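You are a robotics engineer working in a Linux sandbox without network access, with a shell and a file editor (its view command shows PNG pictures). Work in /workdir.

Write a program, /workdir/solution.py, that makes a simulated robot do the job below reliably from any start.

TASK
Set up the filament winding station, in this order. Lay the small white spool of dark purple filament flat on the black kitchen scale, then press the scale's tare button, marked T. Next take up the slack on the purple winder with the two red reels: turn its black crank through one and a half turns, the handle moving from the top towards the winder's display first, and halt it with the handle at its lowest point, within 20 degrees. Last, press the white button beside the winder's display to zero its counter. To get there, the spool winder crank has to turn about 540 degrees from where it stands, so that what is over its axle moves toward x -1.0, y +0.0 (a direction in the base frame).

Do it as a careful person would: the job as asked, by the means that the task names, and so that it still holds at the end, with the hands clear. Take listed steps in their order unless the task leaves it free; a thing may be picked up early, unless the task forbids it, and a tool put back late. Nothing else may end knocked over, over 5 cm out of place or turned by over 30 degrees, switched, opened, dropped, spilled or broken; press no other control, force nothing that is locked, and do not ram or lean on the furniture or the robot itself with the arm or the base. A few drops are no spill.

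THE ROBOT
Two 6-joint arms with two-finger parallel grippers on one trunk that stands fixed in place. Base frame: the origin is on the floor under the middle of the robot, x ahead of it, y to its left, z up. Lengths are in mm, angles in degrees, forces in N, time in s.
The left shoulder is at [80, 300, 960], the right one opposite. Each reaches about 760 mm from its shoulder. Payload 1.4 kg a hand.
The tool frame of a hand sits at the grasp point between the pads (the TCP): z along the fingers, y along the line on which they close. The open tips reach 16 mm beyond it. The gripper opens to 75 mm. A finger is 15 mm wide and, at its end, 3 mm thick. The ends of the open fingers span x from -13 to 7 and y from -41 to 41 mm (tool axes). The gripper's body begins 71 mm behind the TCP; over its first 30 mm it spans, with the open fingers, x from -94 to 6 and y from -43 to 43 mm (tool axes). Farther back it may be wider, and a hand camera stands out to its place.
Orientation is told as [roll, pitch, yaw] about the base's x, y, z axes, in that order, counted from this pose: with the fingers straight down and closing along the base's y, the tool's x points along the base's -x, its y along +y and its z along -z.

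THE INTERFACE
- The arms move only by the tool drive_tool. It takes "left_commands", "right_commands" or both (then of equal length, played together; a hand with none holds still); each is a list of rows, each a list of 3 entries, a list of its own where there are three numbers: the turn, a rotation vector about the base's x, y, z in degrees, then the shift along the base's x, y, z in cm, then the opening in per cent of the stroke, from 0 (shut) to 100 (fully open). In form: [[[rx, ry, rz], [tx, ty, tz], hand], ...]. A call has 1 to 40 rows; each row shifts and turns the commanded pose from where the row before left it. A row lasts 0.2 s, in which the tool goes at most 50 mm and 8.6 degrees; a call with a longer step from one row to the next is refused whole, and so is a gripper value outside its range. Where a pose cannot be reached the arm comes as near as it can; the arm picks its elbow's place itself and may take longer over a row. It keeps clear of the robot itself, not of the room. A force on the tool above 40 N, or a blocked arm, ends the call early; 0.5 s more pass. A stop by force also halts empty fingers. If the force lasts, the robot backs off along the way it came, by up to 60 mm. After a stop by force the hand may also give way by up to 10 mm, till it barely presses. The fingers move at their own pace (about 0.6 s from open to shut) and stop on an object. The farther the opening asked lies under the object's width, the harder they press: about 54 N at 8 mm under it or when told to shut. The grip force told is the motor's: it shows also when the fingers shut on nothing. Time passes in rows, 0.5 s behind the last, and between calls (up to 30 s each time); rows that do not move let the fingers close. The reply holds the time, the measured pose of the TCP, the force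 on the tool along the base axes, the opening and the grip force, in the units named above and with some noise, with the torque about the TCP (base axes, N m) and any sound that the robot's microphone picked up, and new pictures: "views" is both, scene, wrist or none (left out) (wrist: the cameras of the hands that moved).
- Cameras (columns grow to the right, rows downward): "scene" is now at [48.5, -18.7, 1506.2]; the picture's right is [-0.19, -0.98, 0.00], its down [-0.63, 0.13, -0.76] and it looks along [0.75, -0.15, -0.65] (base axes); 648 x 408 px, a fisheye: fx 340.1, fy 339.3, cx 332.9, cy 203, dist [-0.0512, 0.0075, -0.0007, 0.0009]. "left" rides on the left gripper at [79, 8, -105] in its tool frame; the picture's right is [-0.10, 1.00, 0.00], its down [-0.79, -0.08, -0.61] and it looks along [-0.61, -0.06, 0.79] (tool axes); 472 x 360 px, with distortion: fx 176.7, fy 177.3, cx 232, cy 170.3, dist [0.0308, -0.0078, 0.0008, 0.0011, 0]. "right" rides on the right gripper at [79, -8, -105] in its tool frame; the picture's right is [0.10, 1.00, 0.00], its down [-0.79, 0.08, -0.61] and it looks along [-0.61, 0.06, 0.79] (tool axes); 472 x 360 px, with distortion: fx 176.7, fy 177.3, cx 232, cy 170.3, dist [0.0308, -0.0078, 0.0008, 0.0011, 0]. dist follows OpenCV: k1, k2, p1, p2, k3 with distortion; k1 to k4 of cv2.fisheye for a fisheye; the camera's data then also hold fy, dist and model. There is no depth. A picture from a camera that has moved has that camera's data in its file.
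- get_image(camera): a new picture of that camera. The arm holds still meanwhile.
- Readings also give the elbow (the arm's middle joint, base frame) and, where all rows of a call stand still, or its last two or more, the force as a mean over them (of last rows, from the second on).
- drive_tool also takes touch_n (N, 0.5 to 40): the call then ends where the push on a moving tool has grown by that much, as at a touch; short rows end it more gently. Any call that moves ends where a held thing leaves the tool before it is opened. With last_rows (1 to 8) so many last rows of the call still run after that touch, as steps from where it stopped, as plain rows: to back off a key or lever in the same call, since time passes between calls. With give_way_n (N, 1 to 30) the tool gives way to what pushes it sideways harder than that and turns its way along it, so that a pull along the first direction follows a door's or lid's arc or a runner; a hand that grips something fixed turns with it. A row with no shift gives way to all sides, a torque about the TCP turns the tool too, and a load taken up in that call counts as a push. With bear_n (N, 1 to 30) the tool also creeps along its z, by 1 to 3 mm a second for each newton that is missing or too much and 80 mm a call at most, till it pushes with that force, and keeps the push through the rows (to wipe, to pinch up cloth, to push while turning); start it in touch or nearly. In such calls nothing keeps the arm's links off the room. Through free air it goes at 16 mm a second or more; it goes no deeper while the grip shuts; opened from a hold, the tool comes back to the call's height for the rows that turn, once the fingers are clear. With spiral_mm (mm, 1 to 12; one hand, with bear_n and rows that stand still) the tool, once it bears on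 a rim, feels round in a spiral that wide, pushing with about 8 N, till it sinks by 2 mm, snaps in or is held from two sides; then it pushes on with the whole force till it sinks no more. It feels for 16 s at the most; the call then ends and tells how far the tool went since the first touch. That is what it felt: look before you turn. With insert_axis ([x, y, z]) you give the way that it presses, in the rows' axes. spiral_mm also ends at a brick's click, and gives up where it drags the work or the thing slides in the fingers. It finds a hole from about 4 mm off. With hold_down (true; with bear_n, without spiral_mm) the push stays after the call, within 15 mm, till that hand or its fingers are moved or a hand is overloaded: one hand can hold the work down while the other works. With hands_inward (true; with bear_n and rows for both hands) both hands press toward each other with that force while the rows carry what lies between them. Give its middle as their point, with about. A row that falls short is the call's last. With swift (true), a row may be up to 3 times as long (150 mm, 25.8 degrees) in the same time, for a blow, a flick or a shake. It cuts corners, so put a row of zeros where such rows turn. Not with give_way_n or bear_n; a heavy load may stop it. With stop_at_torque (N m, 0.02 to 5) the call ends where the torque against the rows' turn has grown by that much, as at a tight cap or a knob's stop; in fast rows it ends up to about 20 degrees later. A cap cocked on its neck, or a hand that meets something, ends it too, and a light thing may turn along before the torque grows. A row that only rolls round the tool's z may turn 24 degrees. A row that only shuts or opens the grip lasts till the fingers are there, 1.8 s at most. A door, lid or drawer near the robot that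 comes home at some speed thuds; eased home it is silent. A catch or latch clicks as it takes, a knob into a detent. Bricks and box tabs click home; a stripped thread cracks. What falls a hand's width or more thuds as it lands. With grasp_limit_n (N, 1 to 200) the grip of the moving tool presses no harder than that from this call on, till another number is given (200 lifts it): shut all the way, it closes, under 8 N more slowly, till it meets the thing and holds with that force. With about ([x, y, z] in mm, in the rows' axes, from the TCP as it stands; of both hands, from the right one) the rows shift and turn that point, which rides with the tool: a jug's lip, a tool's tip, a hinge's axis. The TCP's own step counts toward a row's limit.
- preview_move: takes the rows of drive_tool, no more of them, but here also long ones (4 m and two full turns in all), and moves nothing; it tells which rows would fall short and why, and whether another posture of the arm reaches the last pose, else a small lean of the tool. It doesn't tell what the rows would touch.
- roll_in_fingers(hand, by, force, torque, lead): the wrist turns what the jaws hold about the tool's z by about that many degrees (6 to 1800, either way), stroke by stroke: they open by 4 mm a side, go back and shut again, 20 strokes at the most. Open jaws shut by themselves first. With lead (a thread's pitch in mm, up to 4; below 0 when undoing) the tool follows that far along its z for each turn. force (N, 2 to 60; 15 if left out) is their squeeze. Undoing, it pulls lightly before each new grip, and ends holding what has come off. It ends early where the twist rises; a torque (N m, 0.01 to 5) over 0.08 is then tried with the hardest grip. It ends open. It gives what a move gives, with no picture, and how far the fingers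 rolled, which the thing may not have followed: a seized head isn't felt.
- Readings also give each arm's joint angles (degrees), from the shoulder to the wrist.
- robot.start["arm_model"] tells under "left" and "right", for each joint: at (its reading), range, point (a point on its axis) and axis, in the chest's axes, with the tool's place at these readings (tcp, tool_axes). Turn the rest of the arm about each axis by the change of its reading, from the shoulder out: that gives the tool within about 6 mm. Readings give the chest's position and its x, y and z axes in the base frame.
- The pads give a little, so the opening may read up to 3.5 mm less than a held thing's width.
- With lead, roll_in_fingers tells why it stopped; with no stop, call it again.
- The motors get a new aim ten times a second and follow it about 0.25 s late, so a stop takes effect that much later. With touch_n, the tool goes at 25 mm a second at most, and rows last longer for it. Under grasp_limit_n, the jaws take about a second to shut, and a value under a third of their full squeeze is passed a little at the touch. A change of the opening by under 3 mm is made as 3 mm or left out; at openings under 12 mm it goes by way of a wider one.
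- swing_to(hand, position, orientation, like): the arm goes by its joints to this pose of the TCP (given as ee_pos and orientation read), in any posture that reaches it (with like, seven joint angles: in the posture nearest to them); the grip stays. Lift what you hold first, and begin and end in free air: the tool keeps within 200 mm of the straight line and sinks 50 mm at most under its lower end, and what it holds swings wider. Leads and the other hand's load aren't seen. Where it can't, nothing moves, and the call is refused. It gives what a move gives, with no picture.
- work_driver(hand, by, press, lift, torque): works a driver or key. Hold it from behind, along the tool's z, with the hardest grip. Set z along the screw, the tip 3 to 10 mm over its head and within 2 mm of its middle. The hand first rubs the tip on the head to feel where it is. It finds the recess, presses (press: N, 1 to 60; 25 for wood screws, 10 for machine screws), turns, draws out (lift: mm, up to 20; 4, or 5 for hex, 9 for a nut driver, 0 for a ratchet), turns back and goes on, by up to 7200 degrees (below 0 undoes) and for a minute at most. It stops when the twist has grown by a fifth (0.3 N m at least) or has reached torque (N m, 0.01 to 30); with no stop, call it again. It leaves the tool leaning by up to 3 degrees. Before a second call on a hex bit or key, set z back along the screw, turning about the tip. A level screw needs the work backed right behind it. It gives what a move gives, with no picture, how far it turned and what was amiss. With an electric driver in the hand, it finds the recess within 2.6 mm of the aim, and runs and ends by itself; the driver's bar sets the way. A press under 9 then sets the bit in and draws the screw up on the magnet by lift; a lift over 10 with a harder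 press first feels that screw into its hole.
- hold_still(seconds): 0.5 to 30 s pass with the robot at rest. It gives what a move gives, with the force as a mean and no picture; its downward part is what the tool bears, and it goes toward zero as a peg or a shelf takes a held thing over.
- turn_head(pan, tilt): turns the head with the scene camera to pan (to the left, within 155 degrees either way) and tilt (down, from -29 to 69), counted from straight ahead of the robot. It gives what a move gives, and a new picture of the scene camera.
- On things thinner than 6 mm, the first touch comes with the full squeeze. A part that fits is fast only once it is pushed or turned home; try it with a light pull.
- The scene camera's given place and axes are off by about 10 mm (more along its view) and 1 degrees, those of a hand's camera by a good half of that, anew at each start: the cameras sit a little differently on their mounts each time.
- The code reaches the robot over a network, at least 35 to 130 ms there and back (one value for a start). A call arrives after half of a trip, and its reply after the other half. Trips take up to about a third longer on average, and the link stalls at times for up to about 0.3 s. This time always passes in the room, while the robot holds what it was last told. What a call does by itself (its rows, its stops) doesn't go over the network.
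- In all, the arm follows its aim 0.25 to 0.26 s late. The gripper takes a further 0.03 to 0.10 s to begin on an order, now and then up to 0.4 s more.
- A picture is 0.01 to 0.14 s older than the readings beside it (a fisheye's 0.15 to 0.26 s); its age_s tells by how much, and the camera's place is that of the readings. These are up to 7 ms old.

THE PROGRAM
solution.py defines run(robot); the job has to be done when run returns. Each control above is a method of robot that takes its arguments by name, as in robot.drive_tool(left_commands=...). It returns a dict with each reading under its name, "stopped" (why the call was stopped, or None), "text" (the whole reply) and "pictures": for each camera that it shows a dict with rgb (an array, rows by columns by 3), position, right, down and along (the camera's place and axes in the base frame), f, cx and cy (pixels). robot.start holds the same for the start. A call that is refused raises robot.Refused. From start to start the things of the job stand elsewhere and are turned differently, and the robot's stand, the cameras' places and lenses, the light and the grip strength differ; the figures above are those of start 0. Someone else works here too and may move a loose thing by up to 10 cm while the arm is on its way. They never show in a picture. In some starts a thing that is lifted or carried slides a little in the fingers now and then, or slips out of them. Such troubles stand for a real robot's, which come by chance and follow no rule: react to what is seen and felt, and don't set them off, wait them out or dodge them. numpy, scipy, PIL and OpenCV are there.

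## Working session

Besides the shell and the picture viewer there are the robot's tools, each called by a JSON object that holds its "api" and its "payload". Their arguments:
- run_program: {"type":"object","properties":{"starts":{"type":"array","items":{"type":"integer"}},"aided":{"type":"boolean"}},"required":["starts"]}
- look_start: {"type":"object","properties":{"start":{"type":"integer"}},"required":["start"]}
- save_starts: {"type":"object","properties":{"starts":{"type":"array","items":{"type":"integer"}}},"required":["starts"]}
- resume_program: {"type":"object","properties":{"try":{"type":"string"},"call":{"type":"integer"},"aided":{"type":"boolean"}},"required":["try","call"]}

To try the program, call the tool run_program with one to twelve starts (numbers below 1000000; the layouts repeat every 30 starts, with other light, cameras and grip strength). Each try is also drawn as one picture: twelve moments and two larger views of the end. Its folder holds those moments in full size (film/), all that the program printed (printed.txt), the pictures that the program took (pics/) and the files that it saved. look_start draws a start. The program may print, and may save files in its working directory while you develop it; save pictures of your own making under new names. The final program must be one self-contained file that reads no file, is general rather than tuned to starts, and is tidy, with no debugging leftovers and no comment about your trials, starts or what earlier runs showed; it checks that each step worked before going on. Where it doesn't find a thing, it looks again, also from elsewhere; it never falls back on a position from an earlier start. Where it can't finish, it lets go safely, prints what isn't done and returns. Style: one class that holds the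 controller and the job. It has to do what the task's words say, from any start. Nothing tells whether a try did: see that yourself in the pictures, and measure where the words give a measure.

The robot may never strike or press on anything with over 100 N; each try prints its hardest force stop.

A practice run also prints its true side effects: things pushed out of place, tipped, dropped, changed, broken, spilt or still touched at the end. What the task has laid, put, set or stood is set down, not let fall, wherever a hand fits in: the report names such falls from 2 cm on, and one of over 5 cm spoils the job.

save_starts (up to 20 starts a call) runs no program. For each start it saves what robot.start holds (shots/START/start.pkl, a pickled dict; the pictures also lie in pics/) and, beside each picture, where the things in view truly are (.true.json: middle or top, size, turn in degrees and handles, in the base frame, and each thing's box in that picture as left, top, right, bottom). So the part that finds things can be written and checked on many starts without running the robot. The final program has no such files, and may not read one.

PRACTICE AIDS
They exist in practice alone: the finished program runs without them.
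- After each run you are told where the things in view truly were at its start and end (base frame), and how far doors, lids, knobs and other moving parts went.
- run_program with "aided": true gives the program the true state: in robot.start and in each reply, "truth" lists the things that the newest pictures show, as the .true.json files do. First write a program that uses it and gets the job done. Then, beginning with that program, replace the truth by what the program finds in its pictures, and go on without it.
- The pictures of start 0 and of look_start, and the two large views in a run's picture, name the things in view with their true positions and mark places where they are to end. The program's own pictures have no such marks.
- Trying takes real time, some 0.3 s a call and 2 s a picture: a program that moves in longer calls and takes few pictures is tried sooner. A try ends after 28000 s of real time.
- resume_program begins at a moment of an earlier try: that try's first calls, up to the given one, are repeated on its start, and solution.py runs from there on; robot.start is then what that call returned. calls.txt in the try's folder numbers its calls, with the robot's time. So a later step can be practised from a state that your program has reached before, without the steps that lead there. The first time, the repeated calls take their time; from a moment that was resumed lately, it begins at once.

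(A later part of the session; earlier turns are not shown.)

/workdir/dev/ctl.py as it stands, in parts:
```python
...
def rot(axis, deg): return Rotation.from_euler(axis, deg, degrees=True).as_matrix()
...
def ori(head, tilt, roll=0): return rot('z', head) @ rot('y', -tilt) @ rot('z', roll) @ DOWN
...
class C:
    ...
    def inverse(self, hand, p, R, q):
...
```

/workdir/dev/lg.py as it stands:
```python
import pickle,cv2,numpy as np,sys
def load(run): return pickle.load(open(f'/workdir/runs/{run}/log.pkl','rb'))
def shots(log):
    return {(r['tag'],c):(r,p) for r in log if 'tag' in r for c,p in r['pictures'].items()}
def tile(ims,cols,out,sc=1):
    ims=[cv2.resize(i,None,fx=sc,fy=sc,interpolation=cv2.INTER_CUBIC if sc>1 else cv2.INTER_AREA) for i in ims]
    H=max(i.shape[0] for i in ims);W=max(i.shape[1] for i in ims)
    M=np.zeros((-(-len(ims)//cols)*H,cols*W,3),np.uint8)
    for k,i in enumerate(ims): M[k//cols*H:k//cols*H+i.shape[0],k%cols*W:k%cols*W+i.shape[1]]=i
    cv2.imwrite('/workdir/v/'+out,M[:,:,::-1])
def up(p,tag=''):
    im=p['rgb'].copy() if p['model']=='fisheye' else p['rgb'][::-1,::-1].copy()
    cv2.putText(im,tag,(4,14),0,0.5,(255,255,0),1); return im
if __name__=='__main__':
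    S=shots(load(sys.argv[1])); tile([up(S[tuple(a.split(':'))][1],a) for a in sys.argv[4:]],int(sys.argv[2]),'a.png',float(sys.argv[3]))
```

View /workdir/v/a1.png

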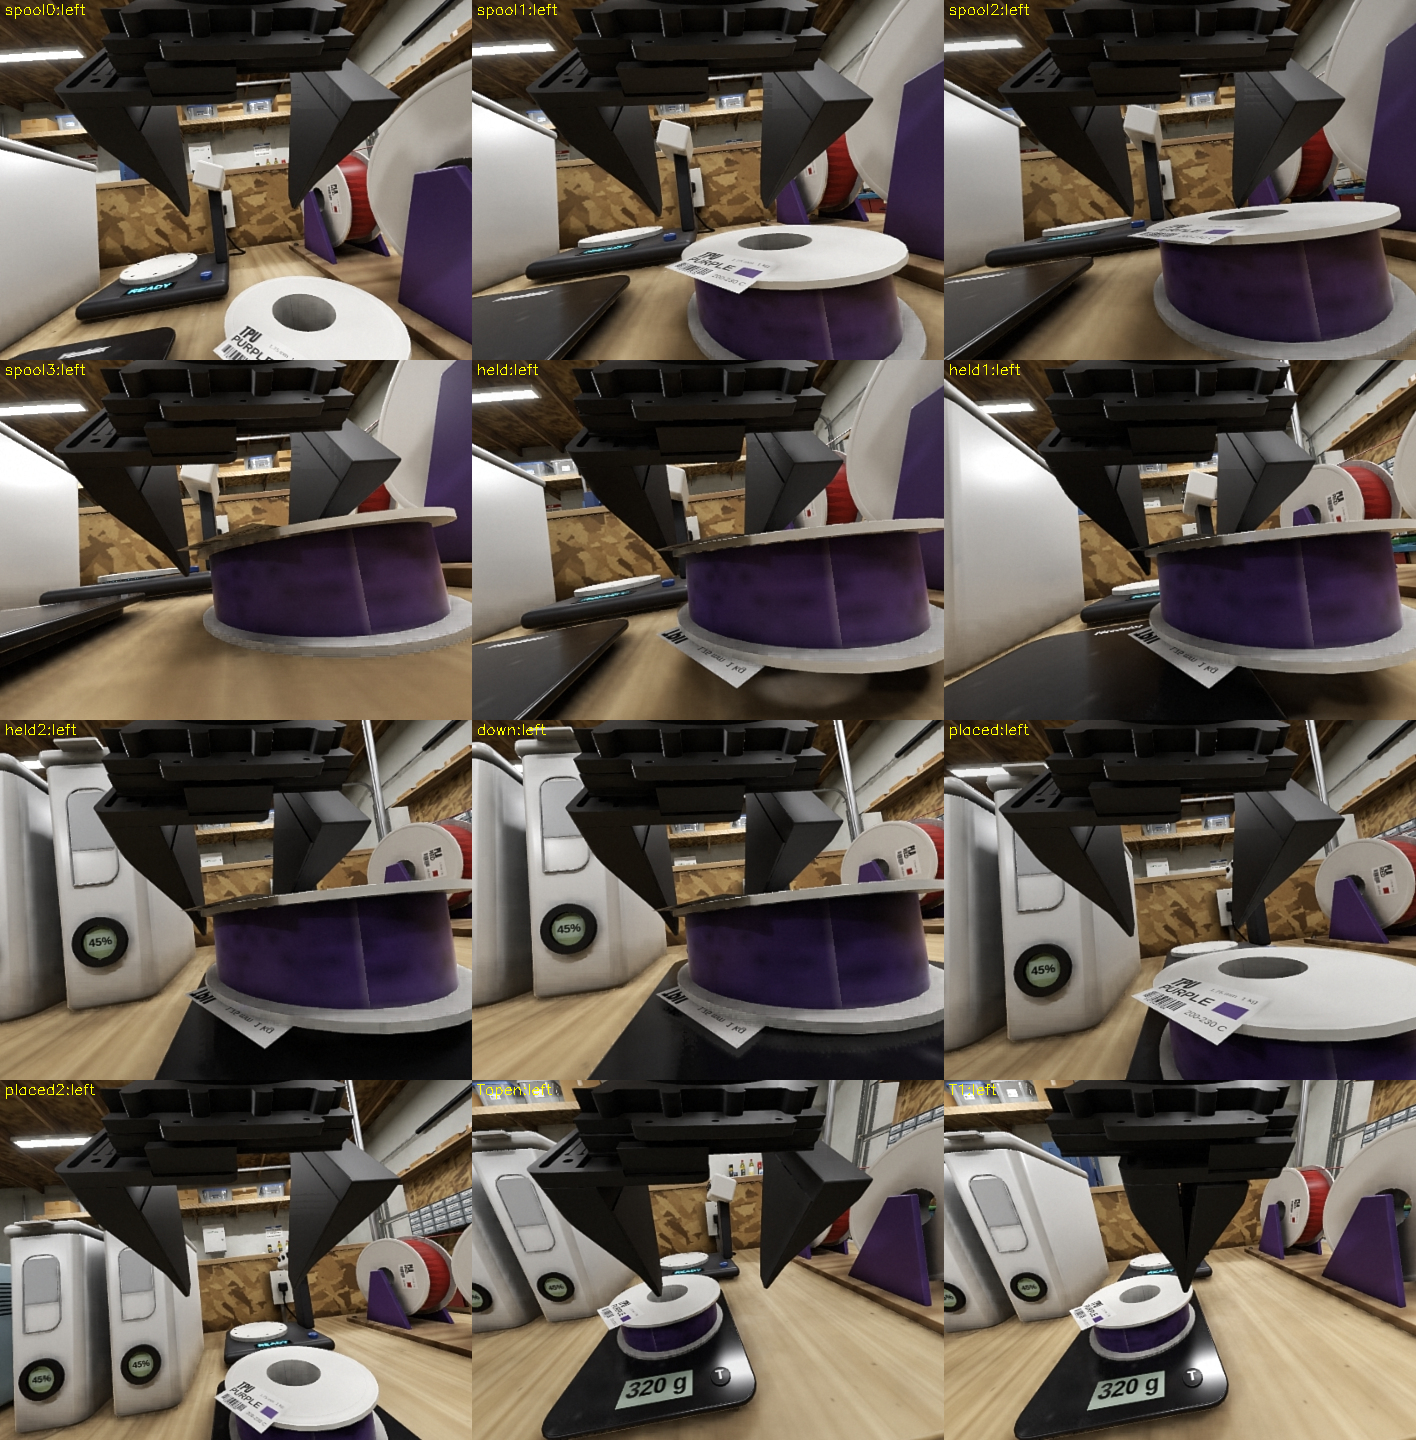

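View /workdir/v/a2.png

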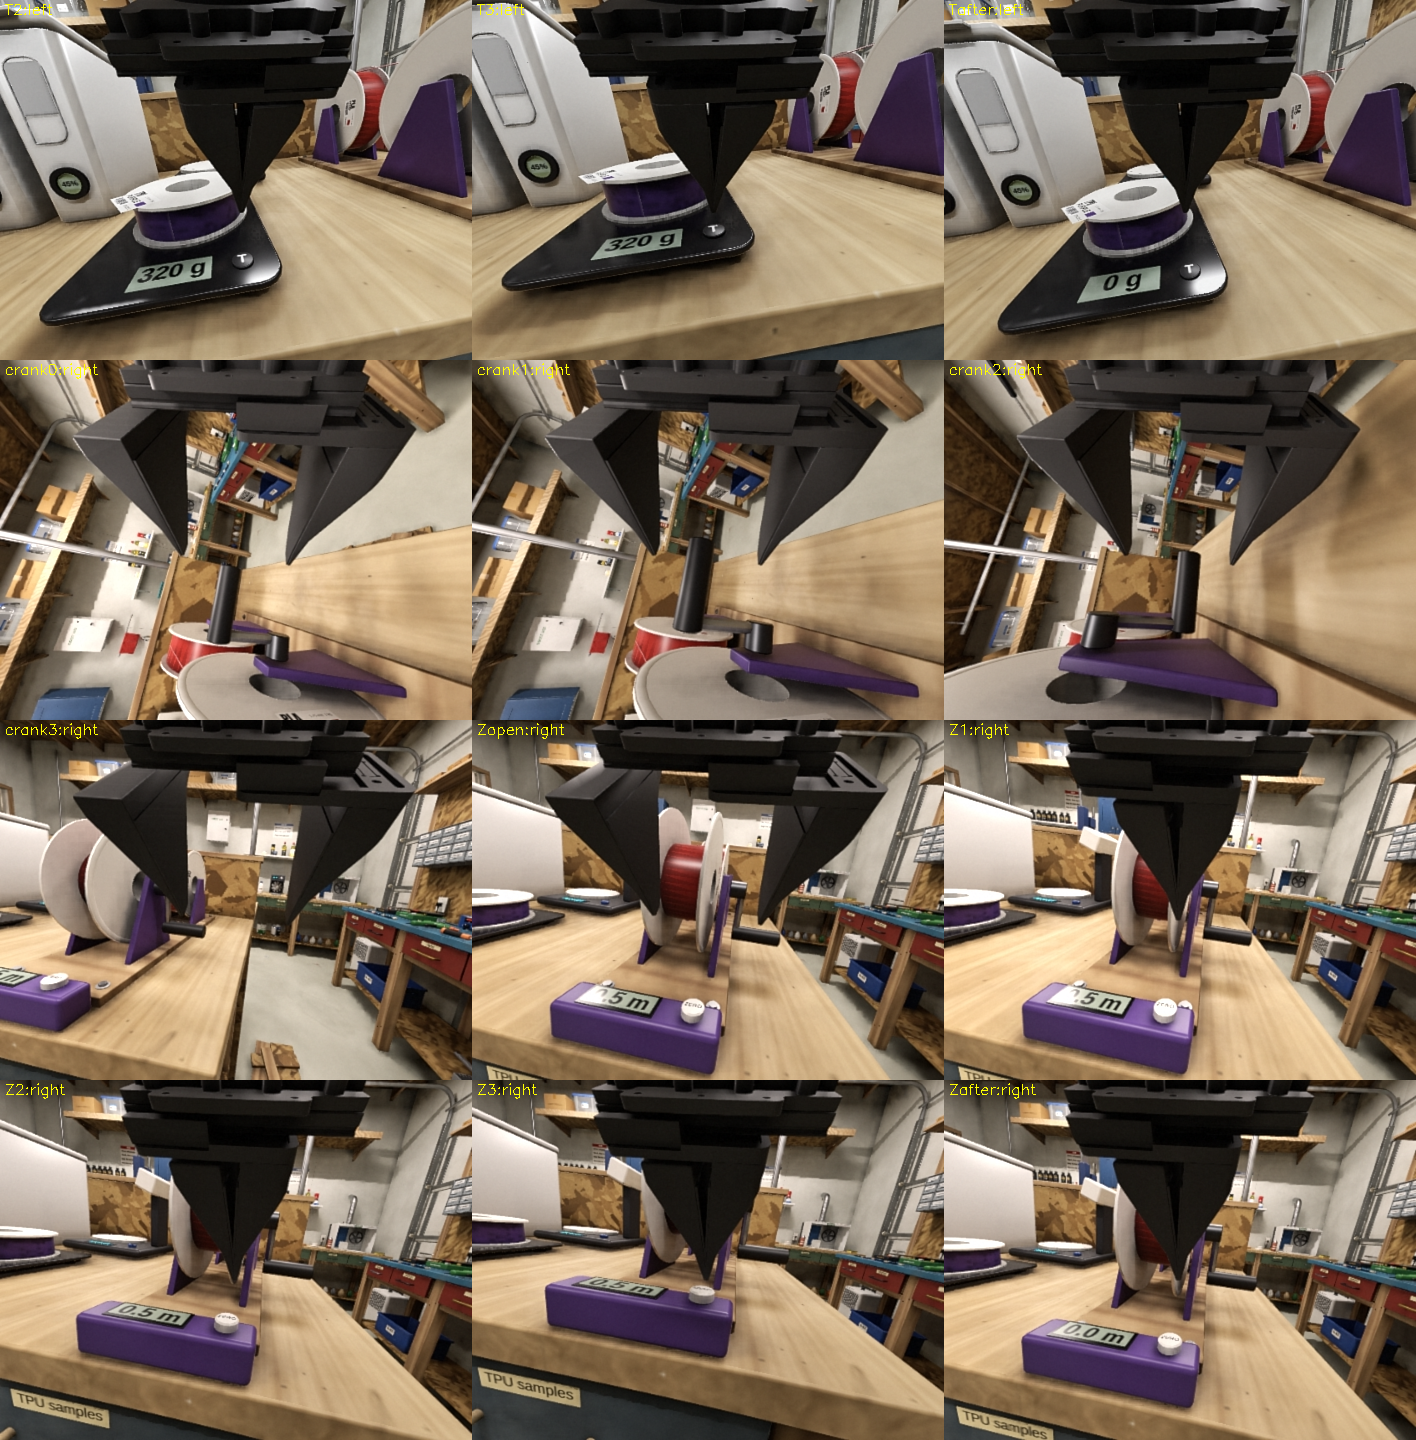

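View /workdir/v/a.png

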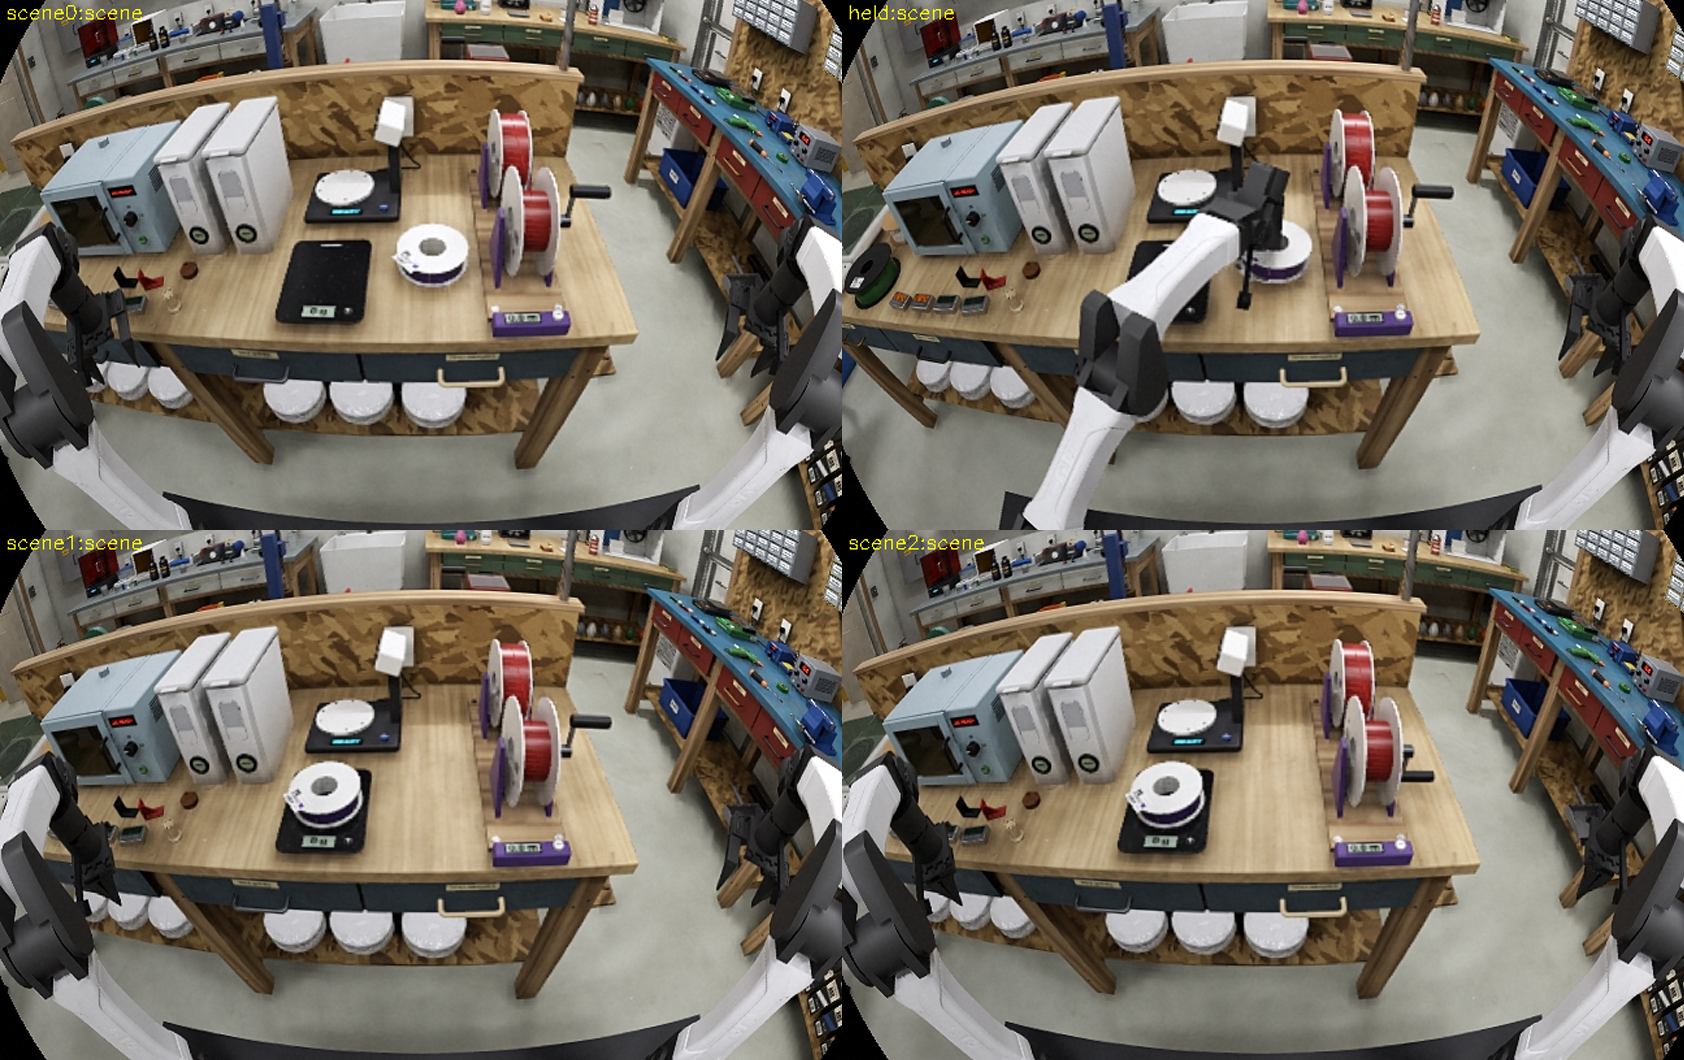

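```bash
cd /workdir; cat > dev/reach5.py <<'E'
import sys; sys.path.insert(0,'/workdir/dev')
from ctl import *
import json,glob
class Rb: start=pickle.load(open('/workdir/shots/0/start.pkl','rb'))
import io,contextlib
with contextlib.redirect_stdout(io.StringIO()): x=C(Rb)
print(x.model['left']['range'])
def need(p,head,elbow=29):
    q=np.array([0,40,60,40,90,0.])
    for tilt in range(10,85):
        q,miss=x.inverse('left',p,ori(head,tilt),q)
        if miss<1 and q[2]>elbow and q[3]<84: return tilt
    return 99
rows=[]
for s in range(30):
    t=json.load(open(glob.glob(f'/workdir/shots/{s}/pics/*scene.true.json')[0]))
    t=t if isinstance(t,list) else t.get('things',t)
    T={a['name']:a for a in t}
    c=np.array(T['part-used spool']['centre']); pan=np.array(T['kitchen scale pan']['top'])
    out=[]
    for h in (-20,-10,0,10):
        g=c+rot('z',h)@[0,47,12]
        out.append((need(g,h),need(g+[0,0,38],h)))
    rows.append((np.hypot(c[0]-80,c[1]+47-300),s,c[:2],pan[:2],pan[1]-85-c[1]-70,out,need(pan+[0,47,33+40],0),need(pan+[0,47,33+20],0)))
for r in sorted(rows,key=lambda r:r[0]): print('%.0f'%r[0],*r[1:])
E
python3 dev/reach5.py
```

```text
[[-148.  173.]
 [ -88.  118.]
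 [   2.  175.]
 [ -88.   88.]
 [   2.  178.]
 [-118.  118.]]
488 7 [533.  72.] [638. 250.] 23.0 [(16, 20), (14, 18), (13, 16), (11, 15)] 34 32
493 10 [549. 100.] [638. 300.] 45.0 [(17, 21), (16, 19), (14, 18), (12, 16)] 34 32
515 21 [555.  53.] [638. 250.] 42.0 [(22, 26), (21, 24), (19, 23), (18, 22)] 34 32
515 29 [555.  53.] [638. 250.] 42.0 [(22, 26), (21, 24), (19, 23), (18, 22)] 34 32
517 3 [562.  67.] [638. 300.] 78.0 [(23, 26), (21, 24), (20, 23), (18, 22)] 34 32
519 2 [548.  28.] [638. 250.] 67.0 [(23, 26), (22, 25), (20, 24), (19, 24)] 34 32
522 23 [581. 106.] [688. 300.] 39.0 [(24, 27), (22, 26), (21, 24), (20, 23)] 45 43
524 16 [555.  32.] [638. 250.] 63.0 [(24, 27), (23, 26), (21, 25), (21, 25)] 34 32
529 19 [555.  20.] [638. 250.] 75.0 [(25, 28), (24, 27), (23, 26), (22, 26)] 34 32
538 5 [584.  64.] [638. 250.] 31.0 [(27, 31), (26, 29), (25, 28), (24, 28)] 34 32
552 14 [590.  43.] [638. 250.] 52.0 [(30, 33), (29, 32), (28, 31), (28, 32)] 34 32
568 4 [624.  91.] [688. 300.] 54.0 [(34, 37), (32, 35), (31, 34), (31, 34)] 45 43
569 25 [622.  81.] [688. 300.] 64.0 [(34, 37), (33, 36), (32, 35), (31, 35)] 45 43
579 26 [609.  17.] [638. 250.] 78.0 [(36, 39), (35, 38), (35, 38), (35, 39)] 34 32
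580 9 [617.  33.] [638. 250.] 62.0 [(37, 40), (35, 38), (35, 38), (35, 39)] 34 32
581 15 [632.  73.] [638. 250.] 22.0 [(37, 40), (35, 38), (34, 38), (34, 38)] 34 32
589 13 [620.  19.] [638. 250.] 76.0 [(39, 42), (37, 40), (37, 40), (38, 41)] 34 32
590 0 [652. 107.] [638. 300.] 38.0 [(39, 42), (37, 40), (36, 39), (36, 39)] 34 32
601 11 [647.  53.] [638. 250.] 42.0 [(42, 45), (40, 43), (39, 43), (40, 43)] 34 32
611 8 [656.  50.] [638. 250.] 45.0 [(44, 47), (42, 45), (42, 45), (42, 46)] 34 32
612 28 [658.  53.] [638. 250.] 42.0 [(44, 47), (43, 45), (42, 45), (43, 46)] 34 32
618 22 [658.  35.] [638. 250.] 60.0 [(45, 48), (44, 47), (44, 47), (45, 48)] 34 32
624 12 [670.  49.] [638. 250.] 46.0 [(47, 50), (46, 48), (45, 48), (46, 49)] 34 32
625 6 [658.  16.] [638. 250.] 79.0 [(47, 50), (46, 49), (46, 49), (47, 50)] 34 32
625 17 [659.  17.] [638. 250.] 78.0 [(47, 50), (46, 49), (46, 49), (47, 50)] 34 32
629 24 [653.  -6.] [638. 200.] 51.0 [(48, 51), (47, 50), (47, 50), (49, 52)] 34 32
637 18 [673.  20.] [638. 250.] 75.0 [(50, 53), (49, 52), (49, 52), (50, 53)] 34 32
637 20 [679.  35.] [638. 250.] 60.0 [(50, 53), (49, 52), (49, 51), (50, 53)] 34 32
644 27 [659. -29.] [638. 200.] 74.0 [(52, 55), (51, 54), (52, 55), (54, 57)] 34 32
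652 1 [677.  -9.] [638. 200.] 54.0 [(54, 57), (53, 56), (53, 56), (56, 58)] 34 32
```

```bash
cd /workdir; cat runs/009_start1/printed.txt | cut -c1-190 | head -120
```

```text
1 move [389.4 300.4 976.1] err [-0.6  0.4  1.1] [ 0.1 -0.1  0.1] F [-0.1, -1.2, -3.6] gap 75.1 0.0
2 move [321.4 500.  983.6] err [ 1.4  0.  -1.4] [-0.1 -0.1  0.1] F [-1.3, -1.1, -0.7] gap 75.1 0.0
3 move [ 390.4 -299.3  975.1] err [0.4 0.7 0.1] [0.1 0.  0.1] F [1.2, -1.1, -2.1] gap 75.1 0.1
4 move [ 320.4 -501.1  983.8] err [ 0.4 -1.1 -1.2] [ 0.  -0.1  0. ] F [-2.3, 2.1, -1.4] gap 75.1 0.0
   MOVED load bracket [615.0, 620.0, 882.0] [615.0, 700.0, 882.0] -90.0 0 hand [321.3, 500.4, 983.7] 8.8
   MOVED load bracket [615.0, 700.0, 882.0] [615.0, 620.0, 882.0] -70.0 0 hand [469.5, 299.0, 1009.3] 11.7
6 move [ 469.5  299.  1009.3] err [-0.5 -1.  -0.7] [-0.1  0.1 -0.2] F [-6.0, 0.5, -3.2] gap 75.1 0.1
7 move [ 636.3   39.3 1005.6] err [-0.7  1.3  2.6] [ 0.   0.1 -0.1] F [-3.2, 3.4, -0.5] gap 75.1 0.0
10 move [667.2  38.6 941.8] err [2.2 0.6 3.8] [ 0.1 -0.7 -0. ] F [-8.5, 3.6, -0.1] gap 75.1 0.1
11 move [661.6  38.6 928. ] err [ -3.4   0.6 -10. ] [ 0.4  1.4 -0.1] F [-1.2, 0.9, -0.3] gap 75.1 0.0
12 move [667.4  38.2 941.6] err [2.4 0.2 3.6] [-0.2 -0.7  0.3] F [-9.8, 6.3, -3.5] gap 75.1 0.1
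13 move [662.5  40.  934.1] err [-2.5  2.  -3.9] [ 0.6  0.6 -0.1] F [-1.2, 1.4, 0.0] gap 75.1 0.1
14 move [665.1  38.9 939.6] err [0.1 0.9 1.6] [-0.2 -0.1  0.3] F [-14.0, 7.2, -2.3] gap 75.1 0.0
17 move [675.7  36.5 923.6] err [-1.3 -1.5  2.6] [-0.4 -0.1 -0.2] F [-9.0, 4.5, -1.3] gap 75.1 0.0
18 move [677.9  38.3 923. ] err [0.9 0.3 2. ] [ 0.2 -0.1  0.1] F [-8.8, 5.3, 0.0] gap 75.1 0.2
19 move [677.3  38.2 914.5] err [ 0.3  0.2 -6.5] [ 0.2  0.1 -0.1] F [8.8, -4.9, 0.7] gap 75.1 0.1
20 move [676.9  37.9 919.8] err [-0.1 -0.1 -1.2] [ 0.1  0.1 -0. ] F [2.7, -1.2, -0.9] gap 75.1 0.0
22 move [678.2  36.8 899.8] err [ 1.2 -1.2  6.8] [-0.5 -0.5 -0.1] F [9.7, -4.4, 0.8] gap 75.1 0.3
23 move [681.   36.5 895.8] err [ 4.  -1.5  2.8] [-0.9 -1.4  0.3] F [6.2, -2.9, 2.2] gap 75.1 0.0
24 move [677.4  37.6 897.4] err [ 0.4 -0.4  4.4] [ 0.1 -0.  -0. ] F [-5.6, 3.0, -0.1] gap 75.1 0.0
25 move [678.9  38.4 897. ] err [1.9 0.4 4. ] [-0.3 -0.6  0.1] F [3.6, -1.7, 0.3] gap 75.1 0.0
26 move [679.3  36.7 895.1] err [ 2.3 -1.3  2.1] [-0.3 -1.   0.2] F [-6.2, 3.4, 1.4] gap 75.1 0.0
28 fingers [678.3  36.7 895.3]  F [-7.6, 3.6, 0.4] gap 51.1 54.2
29 move [670.8  41.9 918.4] err [ -7.5   5.2 -14.9] [ 2.2  2.8 -0.3] F [4.2, -2.7, -2.0] gap 50.7 52.9
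30 move [674.1  38.7 918.9] err [ -4.2   2.  -14.4] [ 1.   1.7 -0.1] F [12.1, -6.0, -3.7] gap 50.7 52.1
31 move [671.2  40.8 914.6] err [ -7.1   4.1 -18.7] [ 1.4  2.9 -0. ] F [-8.7, 3.9, -3.1] gap 50.7 52.2
32 move [673.4  38.5 908.3] err [ -4.9   1.8 -25. ] [1.2 2.6 0.3] F [7.2, -4.0, -3.0] gap 50.7 52.0
33 move [671.5  40.1 924.2] err [-6.8  3.4 -9.1] [ 1.3  2.3 -0.4] F [-1.1, 0.5, -2.8] gap 50.7 52.6
{'name': 'part-used spool', 'centre': [665.0, -8.0, 905.0], 'size': [140.0, 140.0, 42.0], 'yaw': -144.0, 'tilt': 4, 'foot_top_z': [878.0, 932.0]}
36 move [664.9 141.1 934.4] err [ 6.8 -0.8  1.1] [ 0.1 -0.6 -0. ] F [10.5, -2.9, -3.6] gap 50.7 52.0
39 move [641.7 246.8 936.5] err [ 3.7 -0.2  3.2] [ 0.3 -0.5  0. ] F [10.4, -1.4, -3.2] gap 50.7 51.8
40 move [641.  246.3 936.2] err [ 3.  -0.7  2.9] [-0.2 -0.6 -0. ] F [10.7, -1.7, -2.9] gap 50.7 51.8
41 move [636.9 246.9 931.4] err [-1.1 -0.1 -1.9] [-0.1  0.5  0.1] F [6.0, -0.3, -2.7] gap 50.7 51.6
{'name': 'part-used spool', 'centre': [632.0, 200.0, 914.0], 'size': [140.0, 140.0, 42.0], 'yaw': -143.0, 'tilt': 2, 'foot_top_z': [889.0, 939.0]}
45 down [639.4 246.1 916.8]  F [2.6, -0.3, 3.0] gap 50.7 51.8
47 fingers [639.3 246.4 916.5]  F [0.7, 0.7, 1.6] gap 74.7 0.1
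48 move [640.  245.5 956.8] err [ 2.  -1.5  3.5] [-0.5 -0.5  0.1] F [1.4, 0.5, -1.9] gap 74.7 0.1
50 move [ 568.6  245.2 1016.6] err [ 0.6 -1.8  3.3] [-0.6 -0.7 -0.2] F [5.8, 0.2, 1.5] gap 74.7 0.0
53 move [529.6 145.4 974. ] err [-1.  -0.6  1.3] [ 0.  -0.1  0. ] F [-8.7, 4.6, -4.2] gap 74.7 0.0
55 fingers [530.3 145.5 974.6]  F [-0.1, 1.4, 0.0] gap 0.0 38.6
57 move [531.8 145.1 933.8] err [ 1.2 -0.9  1.1] [-0.2  0.  -0.3] F [1.2, -0.9, 2.1] gap 0.0 38.0
59 move [529.6 146.5 908.8] err [-1.   0.5 -0.9] [0.2 0.1 0.1] F [0.7, -0.7, 1.6] gap 0.0 38.5
61 press 0 [529.6 146.5 895.3] err [-1.   0.5 -2.4] [0.1 0.4 0.1] F [-1.1, 0.1, 0.0] gap 0.0 38.8
-0.0
63 press 2 [528.7 146.1 895.1] err [-1.9  0.1 -2.6] [0.2 0.5 0. ] F [1.9, -0.3, 0.4] gap 0.0 38.7
-0.0
65 press 4 [526.6 147.1 894. ] err [-4.   1.1 -3.7] [0.3 1.2 0.1] F [-2.6, 0.1, 1.0] gap 0.0 38.8
0.1
   >> heard: click
67 press 6 [525.7 147.3 892.7] err [-4.9  1.3 -5. ] [ 0.4  1.5 -0. ] F [-1.0, 0.7, 1.9] gap 0.0 38.3
1.1
69 press 8 [525.5 148.  891.5] err [-5.1  2.  -6.2] [0.3 1.7 0. ] F [0.7, -0.3, 4.1] gap 0.0 37.8
2.0
72 move [530.6 145.9 946.8] err [-0.  -0.1 -0.9] [-0.   0.2  0.1] F [4.6, -2.3, -0.8] gap 0.0 38.5
74 move [ 448.2  329.9 1011. ] err [-1.8 -0.1  1. ] [ 0.3 -0.1  0.4] F [4.8, -0.3, 1.9] gap 0.0 38.4
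75 move [319.5 501.2 985.7] err [-0.5  1.2  0.7] [-0.6 -0.1  0.5] F [-6.2, -5.2, -3.6] gap 0.0 38.6
77 move [ 447.9 -397.5 1028.5] err [-2.1  0.5 -1.5] [ 0.2  0.5 -0.1] F [2.6, -0.6, 1.0] gap 75.1 0.0
78 move [ 575.2 -331.8 1093.6] err [ 0.8 -0.1 -1.7] [-0.4  0.2 -0.1] F [3.5, -1.2, 0.6] gap 75.1 0.0
81 move [ 613.  -315.4 1080.7] err [ 0.8 -0.5  3.1] [ 0.1 -0.3  0. ] F [-9.5, 2.5, -2.6] gap 75.1 0.1
82 move [ 611.9 -315.1 1074.2] err [-0.3 -0.2 -3.4] [-0.   0.1 -0.3] F [3.8, -2.1, 1.6] gap 75.1 0.0
83 move [ 611.8 -314.3 1076.5] err [-0.4  0.6 -1.1] [0.1 0.3 0. ] F [-2.9, 0.7, -0.8] gap 75.1 0.0
85 move [ 654.8 -295.3 1062.5] err [-0.2  0.5  4.9] [-0.1 -0.7 -0.1] F [-8.8, 0.9, -0.9] gap 75.1 0.1
86 move [ 655.  -295.5 1060.4] err [-0.   0.3  2.8] [-0.2 -0.1  0.2] F [-5.4, 0.8, -0.6] gap 75.1 0.1
87 move [ 655.  -295.2 1056.6] err [-0.   0.6 -1. ] [0.1 0.  0.1] F [-0.2, -1.0, 1.1] gap 75.1 0.0
88 fingers [ 658.7 -295.3 1063.9]  F [0.7, -0.4, 0.3] gap 22.2 55.0
  regrip phi -3 true 0 h-t [ 3.6 -2.6  6.1] 22.2
goal 38 phi 30 true 33 F 2.0 r 79.1 h-t [-1.6 -4.9  9.5] [12.0, 0.1, 3.8] 22.2
92 fingers [ 619.7 -295.4 1049. ]  F [-4.4, 0.8, 0.2] gap 22.2 54.5
  regrip phi 29 true 33 h-t [ 4.4 -2.7  4.5] 22.2
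goal 68 phi 66 true 72 F 2.1 r 73.3 h-t [-0.1 -2.7  7.4] [-0.5, -1.3, 4.6] 22.2
96 fingers [ 589.6 -296.9 1013.8]  F [-2.2, 0.9, 0.9] gap 22.9 55.6
  regrip phi 66 true 71 h-t [ 1.9 -4.2  4.9] 22.9
goal 104 phi 103 true 110 F 2.2 r 71.4 h-t [-3.6 -4.6  8. ] [-0.9, -1.2, 5.9] 22.9
100 fingers [ 586.1 -295.9  971.3]  F [-2.0, -0.2, 0.6] gap 23.7 55.0
  regrip phi 102 true 110 h-t [-1.5 -3.2  9.6] 23.7
goal 141 phi 139 true 149 F 2.3 r 67.5 h-t [-8.3 -3.6  9.1] [-3.9, -0.1, 4.1] 23.7
104 fingers [ 612.9 -295.2  938.3]  F [1.4, 0.4, 0.7] gap 23.3 55.2
  regrip phi 139 true 149 h-t [-5.  -2.5 12.2] 23.3
goal 177 phi 177 true 187 F 2.3 r 59.6 h-t [-12.5  -2.    9.5] [-9.7, -0.2, 3.1] 22.9
108 fingers [ 656.1 -296.3  928.2]  F [-2.2, 0.6, 1.8] gap 23.7 55.2
  regrip phi -179 true 186 h-t [-5.5 -3.5 11.4] 23.7
goal 215 phi 223 true 225 F 1.8 r 55.1 h-t [-11.3  -3.    9.9] [-14.3, 2.6, 4.2] 23.3
112 fingers [ 705.4 -296.5  940.5]  F [0.9, -0.6, 0.7] gap 22.2 54.6
  regrip phi -133 true 219 h-t [ 6.3 -3.7  6.7] 22.2
goal 261 phi 267 true 257 F 1.4 r 68.5 h-t [ 0.4 -3.2 13. ] [-11.7, 1.4, 1.8] 21.8
116 fingers [ 725.5 -295.7  982.2]  F [2.8, -2.3, 1.2] gap 22.6 55.1
  regrip phi -95 true 257 h-t [ 2.2 -2.9  9.8] 22.6
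goal 305 phi 305 true 294 F 1.4 r 72.5 h-t [-4.5 -5.4 12.5] [3.6, -1.6, -2.2] 22.6
120 fingers [ 713.5 -295.  1028.1]  F [-2.3, 0.8, 0.2] gap 23.3 55.4
  regrip phi -56 true 294 h-t [-5.8 -2.3 11.8] 23.3
goal 343 phi 344 true 332 F 1.4 r 72.9 h-t [-12.3  -3.1   7.9] [3.2, 0.4, 4.4] 23.3
124 fingers [ 674.9 -295.3 1063.7]  F [-3.2, -0.5, -0.4] gap 24.1 54.8
  regrip phi -15 true 331 h-t [-14.2  -2.5  15. ] 24.1
goal 382 phi 381 true 366 F 1.4 r 80.0 h-t [-20.8  -3.2   4.6] [-5.5, -0.1, 5.7] 23.7
128 fingers [ 633.8 -295.4 1069.8]  F [0.5, -0.5, 2.8] gap 23.3 54.9
  regrip phi 14 true 369 h-t [-9.8 -2.7 13.9] 23.3
goal 419 phi 412 true 407 F 1.9 r 87.0 h-t [-17.7  -2.8   5.4] [-8.2, -0.8, 7.8] 22.9
132 fingers [ 601.1 -296.6 1030.8]  F [-4.3, 0.7, 0.9] gap 22.6 55.2
  regrip phi 50 true 414 h-t [ 3.1 -3.8  3.7] 22.6
goal 450 phi 447 true 453 F 2.0 r 71.1 h-t [-1.  -3.7  6.5] [-4.4, 0.3, 4.9] 22.6
136 fingers [ 584.4 -294.7  989. ]  F [-4.4, 1.8, -0.4] gap 23.3 55.1
  regrip phi 87 true 452 h-t [ 0.8 -2.   6.3] 23.3
goal 485 phi 483 true 491 F 2.1 r 68.9 h-t [-4.6 -3.   8.2] [-1.1, -1.4, 5.0] 23.3
140 fingers [ 597.9 -295.8  950.3]  F [-4.6, 0.7, -0.4] gap 24.1 55.0
  regrip phi 122 true 490 h-t [-1.8 -3.   9.5] 24.1
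goal 521 phi 519 true 529 F 2.3 r 63.5 h-t [-8.3 -2.7  9.5] [-5.3, -0.5, 6.0] 24.1
144 fingers [ 636.8 -295.8  928.3]  F [3.5, -0.1, 0.2] gap 23.3 55.3
  regrip phi 163 true 527 h-t [-2.8 -3.1  9.4] 23.3
goal 540 phi 542 true 546 F 2.1 r 60.3 h-t [-5.8 -2.9  9.7] [-1.8, -0.5, 3.9] 23.3
147 move [ 594.1 -321.7  952.1] err [ 0.3 -0.2 -2. ] [0.4 0.6 0.1] F [5.6, -0.8, -2.5] gap 75.1 0.1
150 move [ 478.  -400.6 1009.6] err [-2.  -0.6 -0.4] [-0.1  0.3  0.2] F [5.0, -1.7, 1.9] gap 75.1 0.0
153 move [ 496.  -224.6  996.6] err [0.2 0.4 1.7] [-0.1 -0.5  0.2] F [-4.6, -1.2, -1.7] gap 75.1 0.0
155 fingers [ 496.3 -224.4  996.8]  F [-2.0, -1.5, -0.1] gap 0.0 39.7
157 move [ 495.4 -224.5  954.7] err [-0.4  0.5 -0.2] [-0.1  0.2 -0.1] F [-1.1, -0.9, 3.1] gap 0.0 39.1
159 move [ 495.8 -225.3  931. ] err [ 0.  -0.3 -0.9] [-0.1  0.3 -0.2] F [-0.4, 0.2, 1.6] gap 0.0 39.6
   >> heard: click
161 press 0 [ 496.4 -223.   922.8] err [0.6 2.  2.9] [ 0.4 -0.2  0.3] F [0.1, -0.2, 3.5] gap 0.0 39.1
1.4
   >> heard: click
163 press 2 [ 496.4 -224.4  920.8] err [0.6 0.6 0.9] [ 0.3 -0.4  0.2] F [1.3, 1.3, 5.4] gap 0.0 39.9
```

```bash
cd /workdir; cat > dev/g1.py <<'E'
import sys; sys.path.insert(0,'/workdir/dev')
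from lg import *
S=shots(load('009_start1'))
def crop(tag,cam,x0,y0,x1,y1,sc):
    im=S[(tag,cam)][1]['rgb']
    if cam!='scene': im=im[::-1,::-1]
    im=(255*(im/255.)**0.7).astype(np.uint8)
    return cv2.resize(im[y0:y1,x0:x1],None,fx=sc,fy=sc,interpolation=cv2.INTER_CUBIC)
tile([crop('Topen','left',50,180,310,360,3),crop('T2','left',30,160,290,340,3),crop('Zopen','right',50,180,310,360,3),crop('Z2','right',50,140,310,320,3)],2,'a.png')
tile([crop('crank1','right',150,160,460,360,2.5),crop('crank2','right',100,160,410,360,2.5),crop('crank3','right',0,80,310,330,2),crop('scene0','scene',200,70,510,270,2.5)],2,'b.png')
r=S[('scene0','scene')][0]
for t in r['truth']:
    if any(w in t['name'] for w in('scale','winder','spool','reel')): print(t)
E
python3 dev/g1.py
```

```text
{'name': 'part-used spool', 'centre': [677.0, -9.0, 881.0], 'size': [140.0, 140.0, 42.0], 'yaw': -140.0, 'tilt': 0, 'foot_top_z': [860.0, 902.0]}
{'name': 'kitchen scale pan', 'top': [638.0, 200.0, 878.0], 'size': [146.0, 140.0], 'yaw': -90.0}
{'name': 'spool winder crank', 'centre': [650.0, -186.0, 993.0], 'handles': [[650.0, -295.0, 1060.0]], 'moves': 'turns', 'axis': [0.0, -1.0, 0.0], 'pivot': [650.0, -250.0, 990.0], 'now': 0.0, 'shut_open': [0.0, 360.0]}
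{'name': 'spool winder zero button', 'centre': [502.0, -225.0, 900.0], 'handles': [[502.0, -225.0, 904.0]], 'moves': 'slides', 'axis': [0.0, 0.0, -1.0], 'now': -0.0, 'shut_open': [0.0, 3.0]}
{'name': 'kitchen scale', 'centre': [620.0, 200.0, 869.0], 'size': [170.0, 220.0, 18.0], 'yaw': -90.0, 'tilt': 0, 'foot_top_z': [860.0, 878.0]}
```

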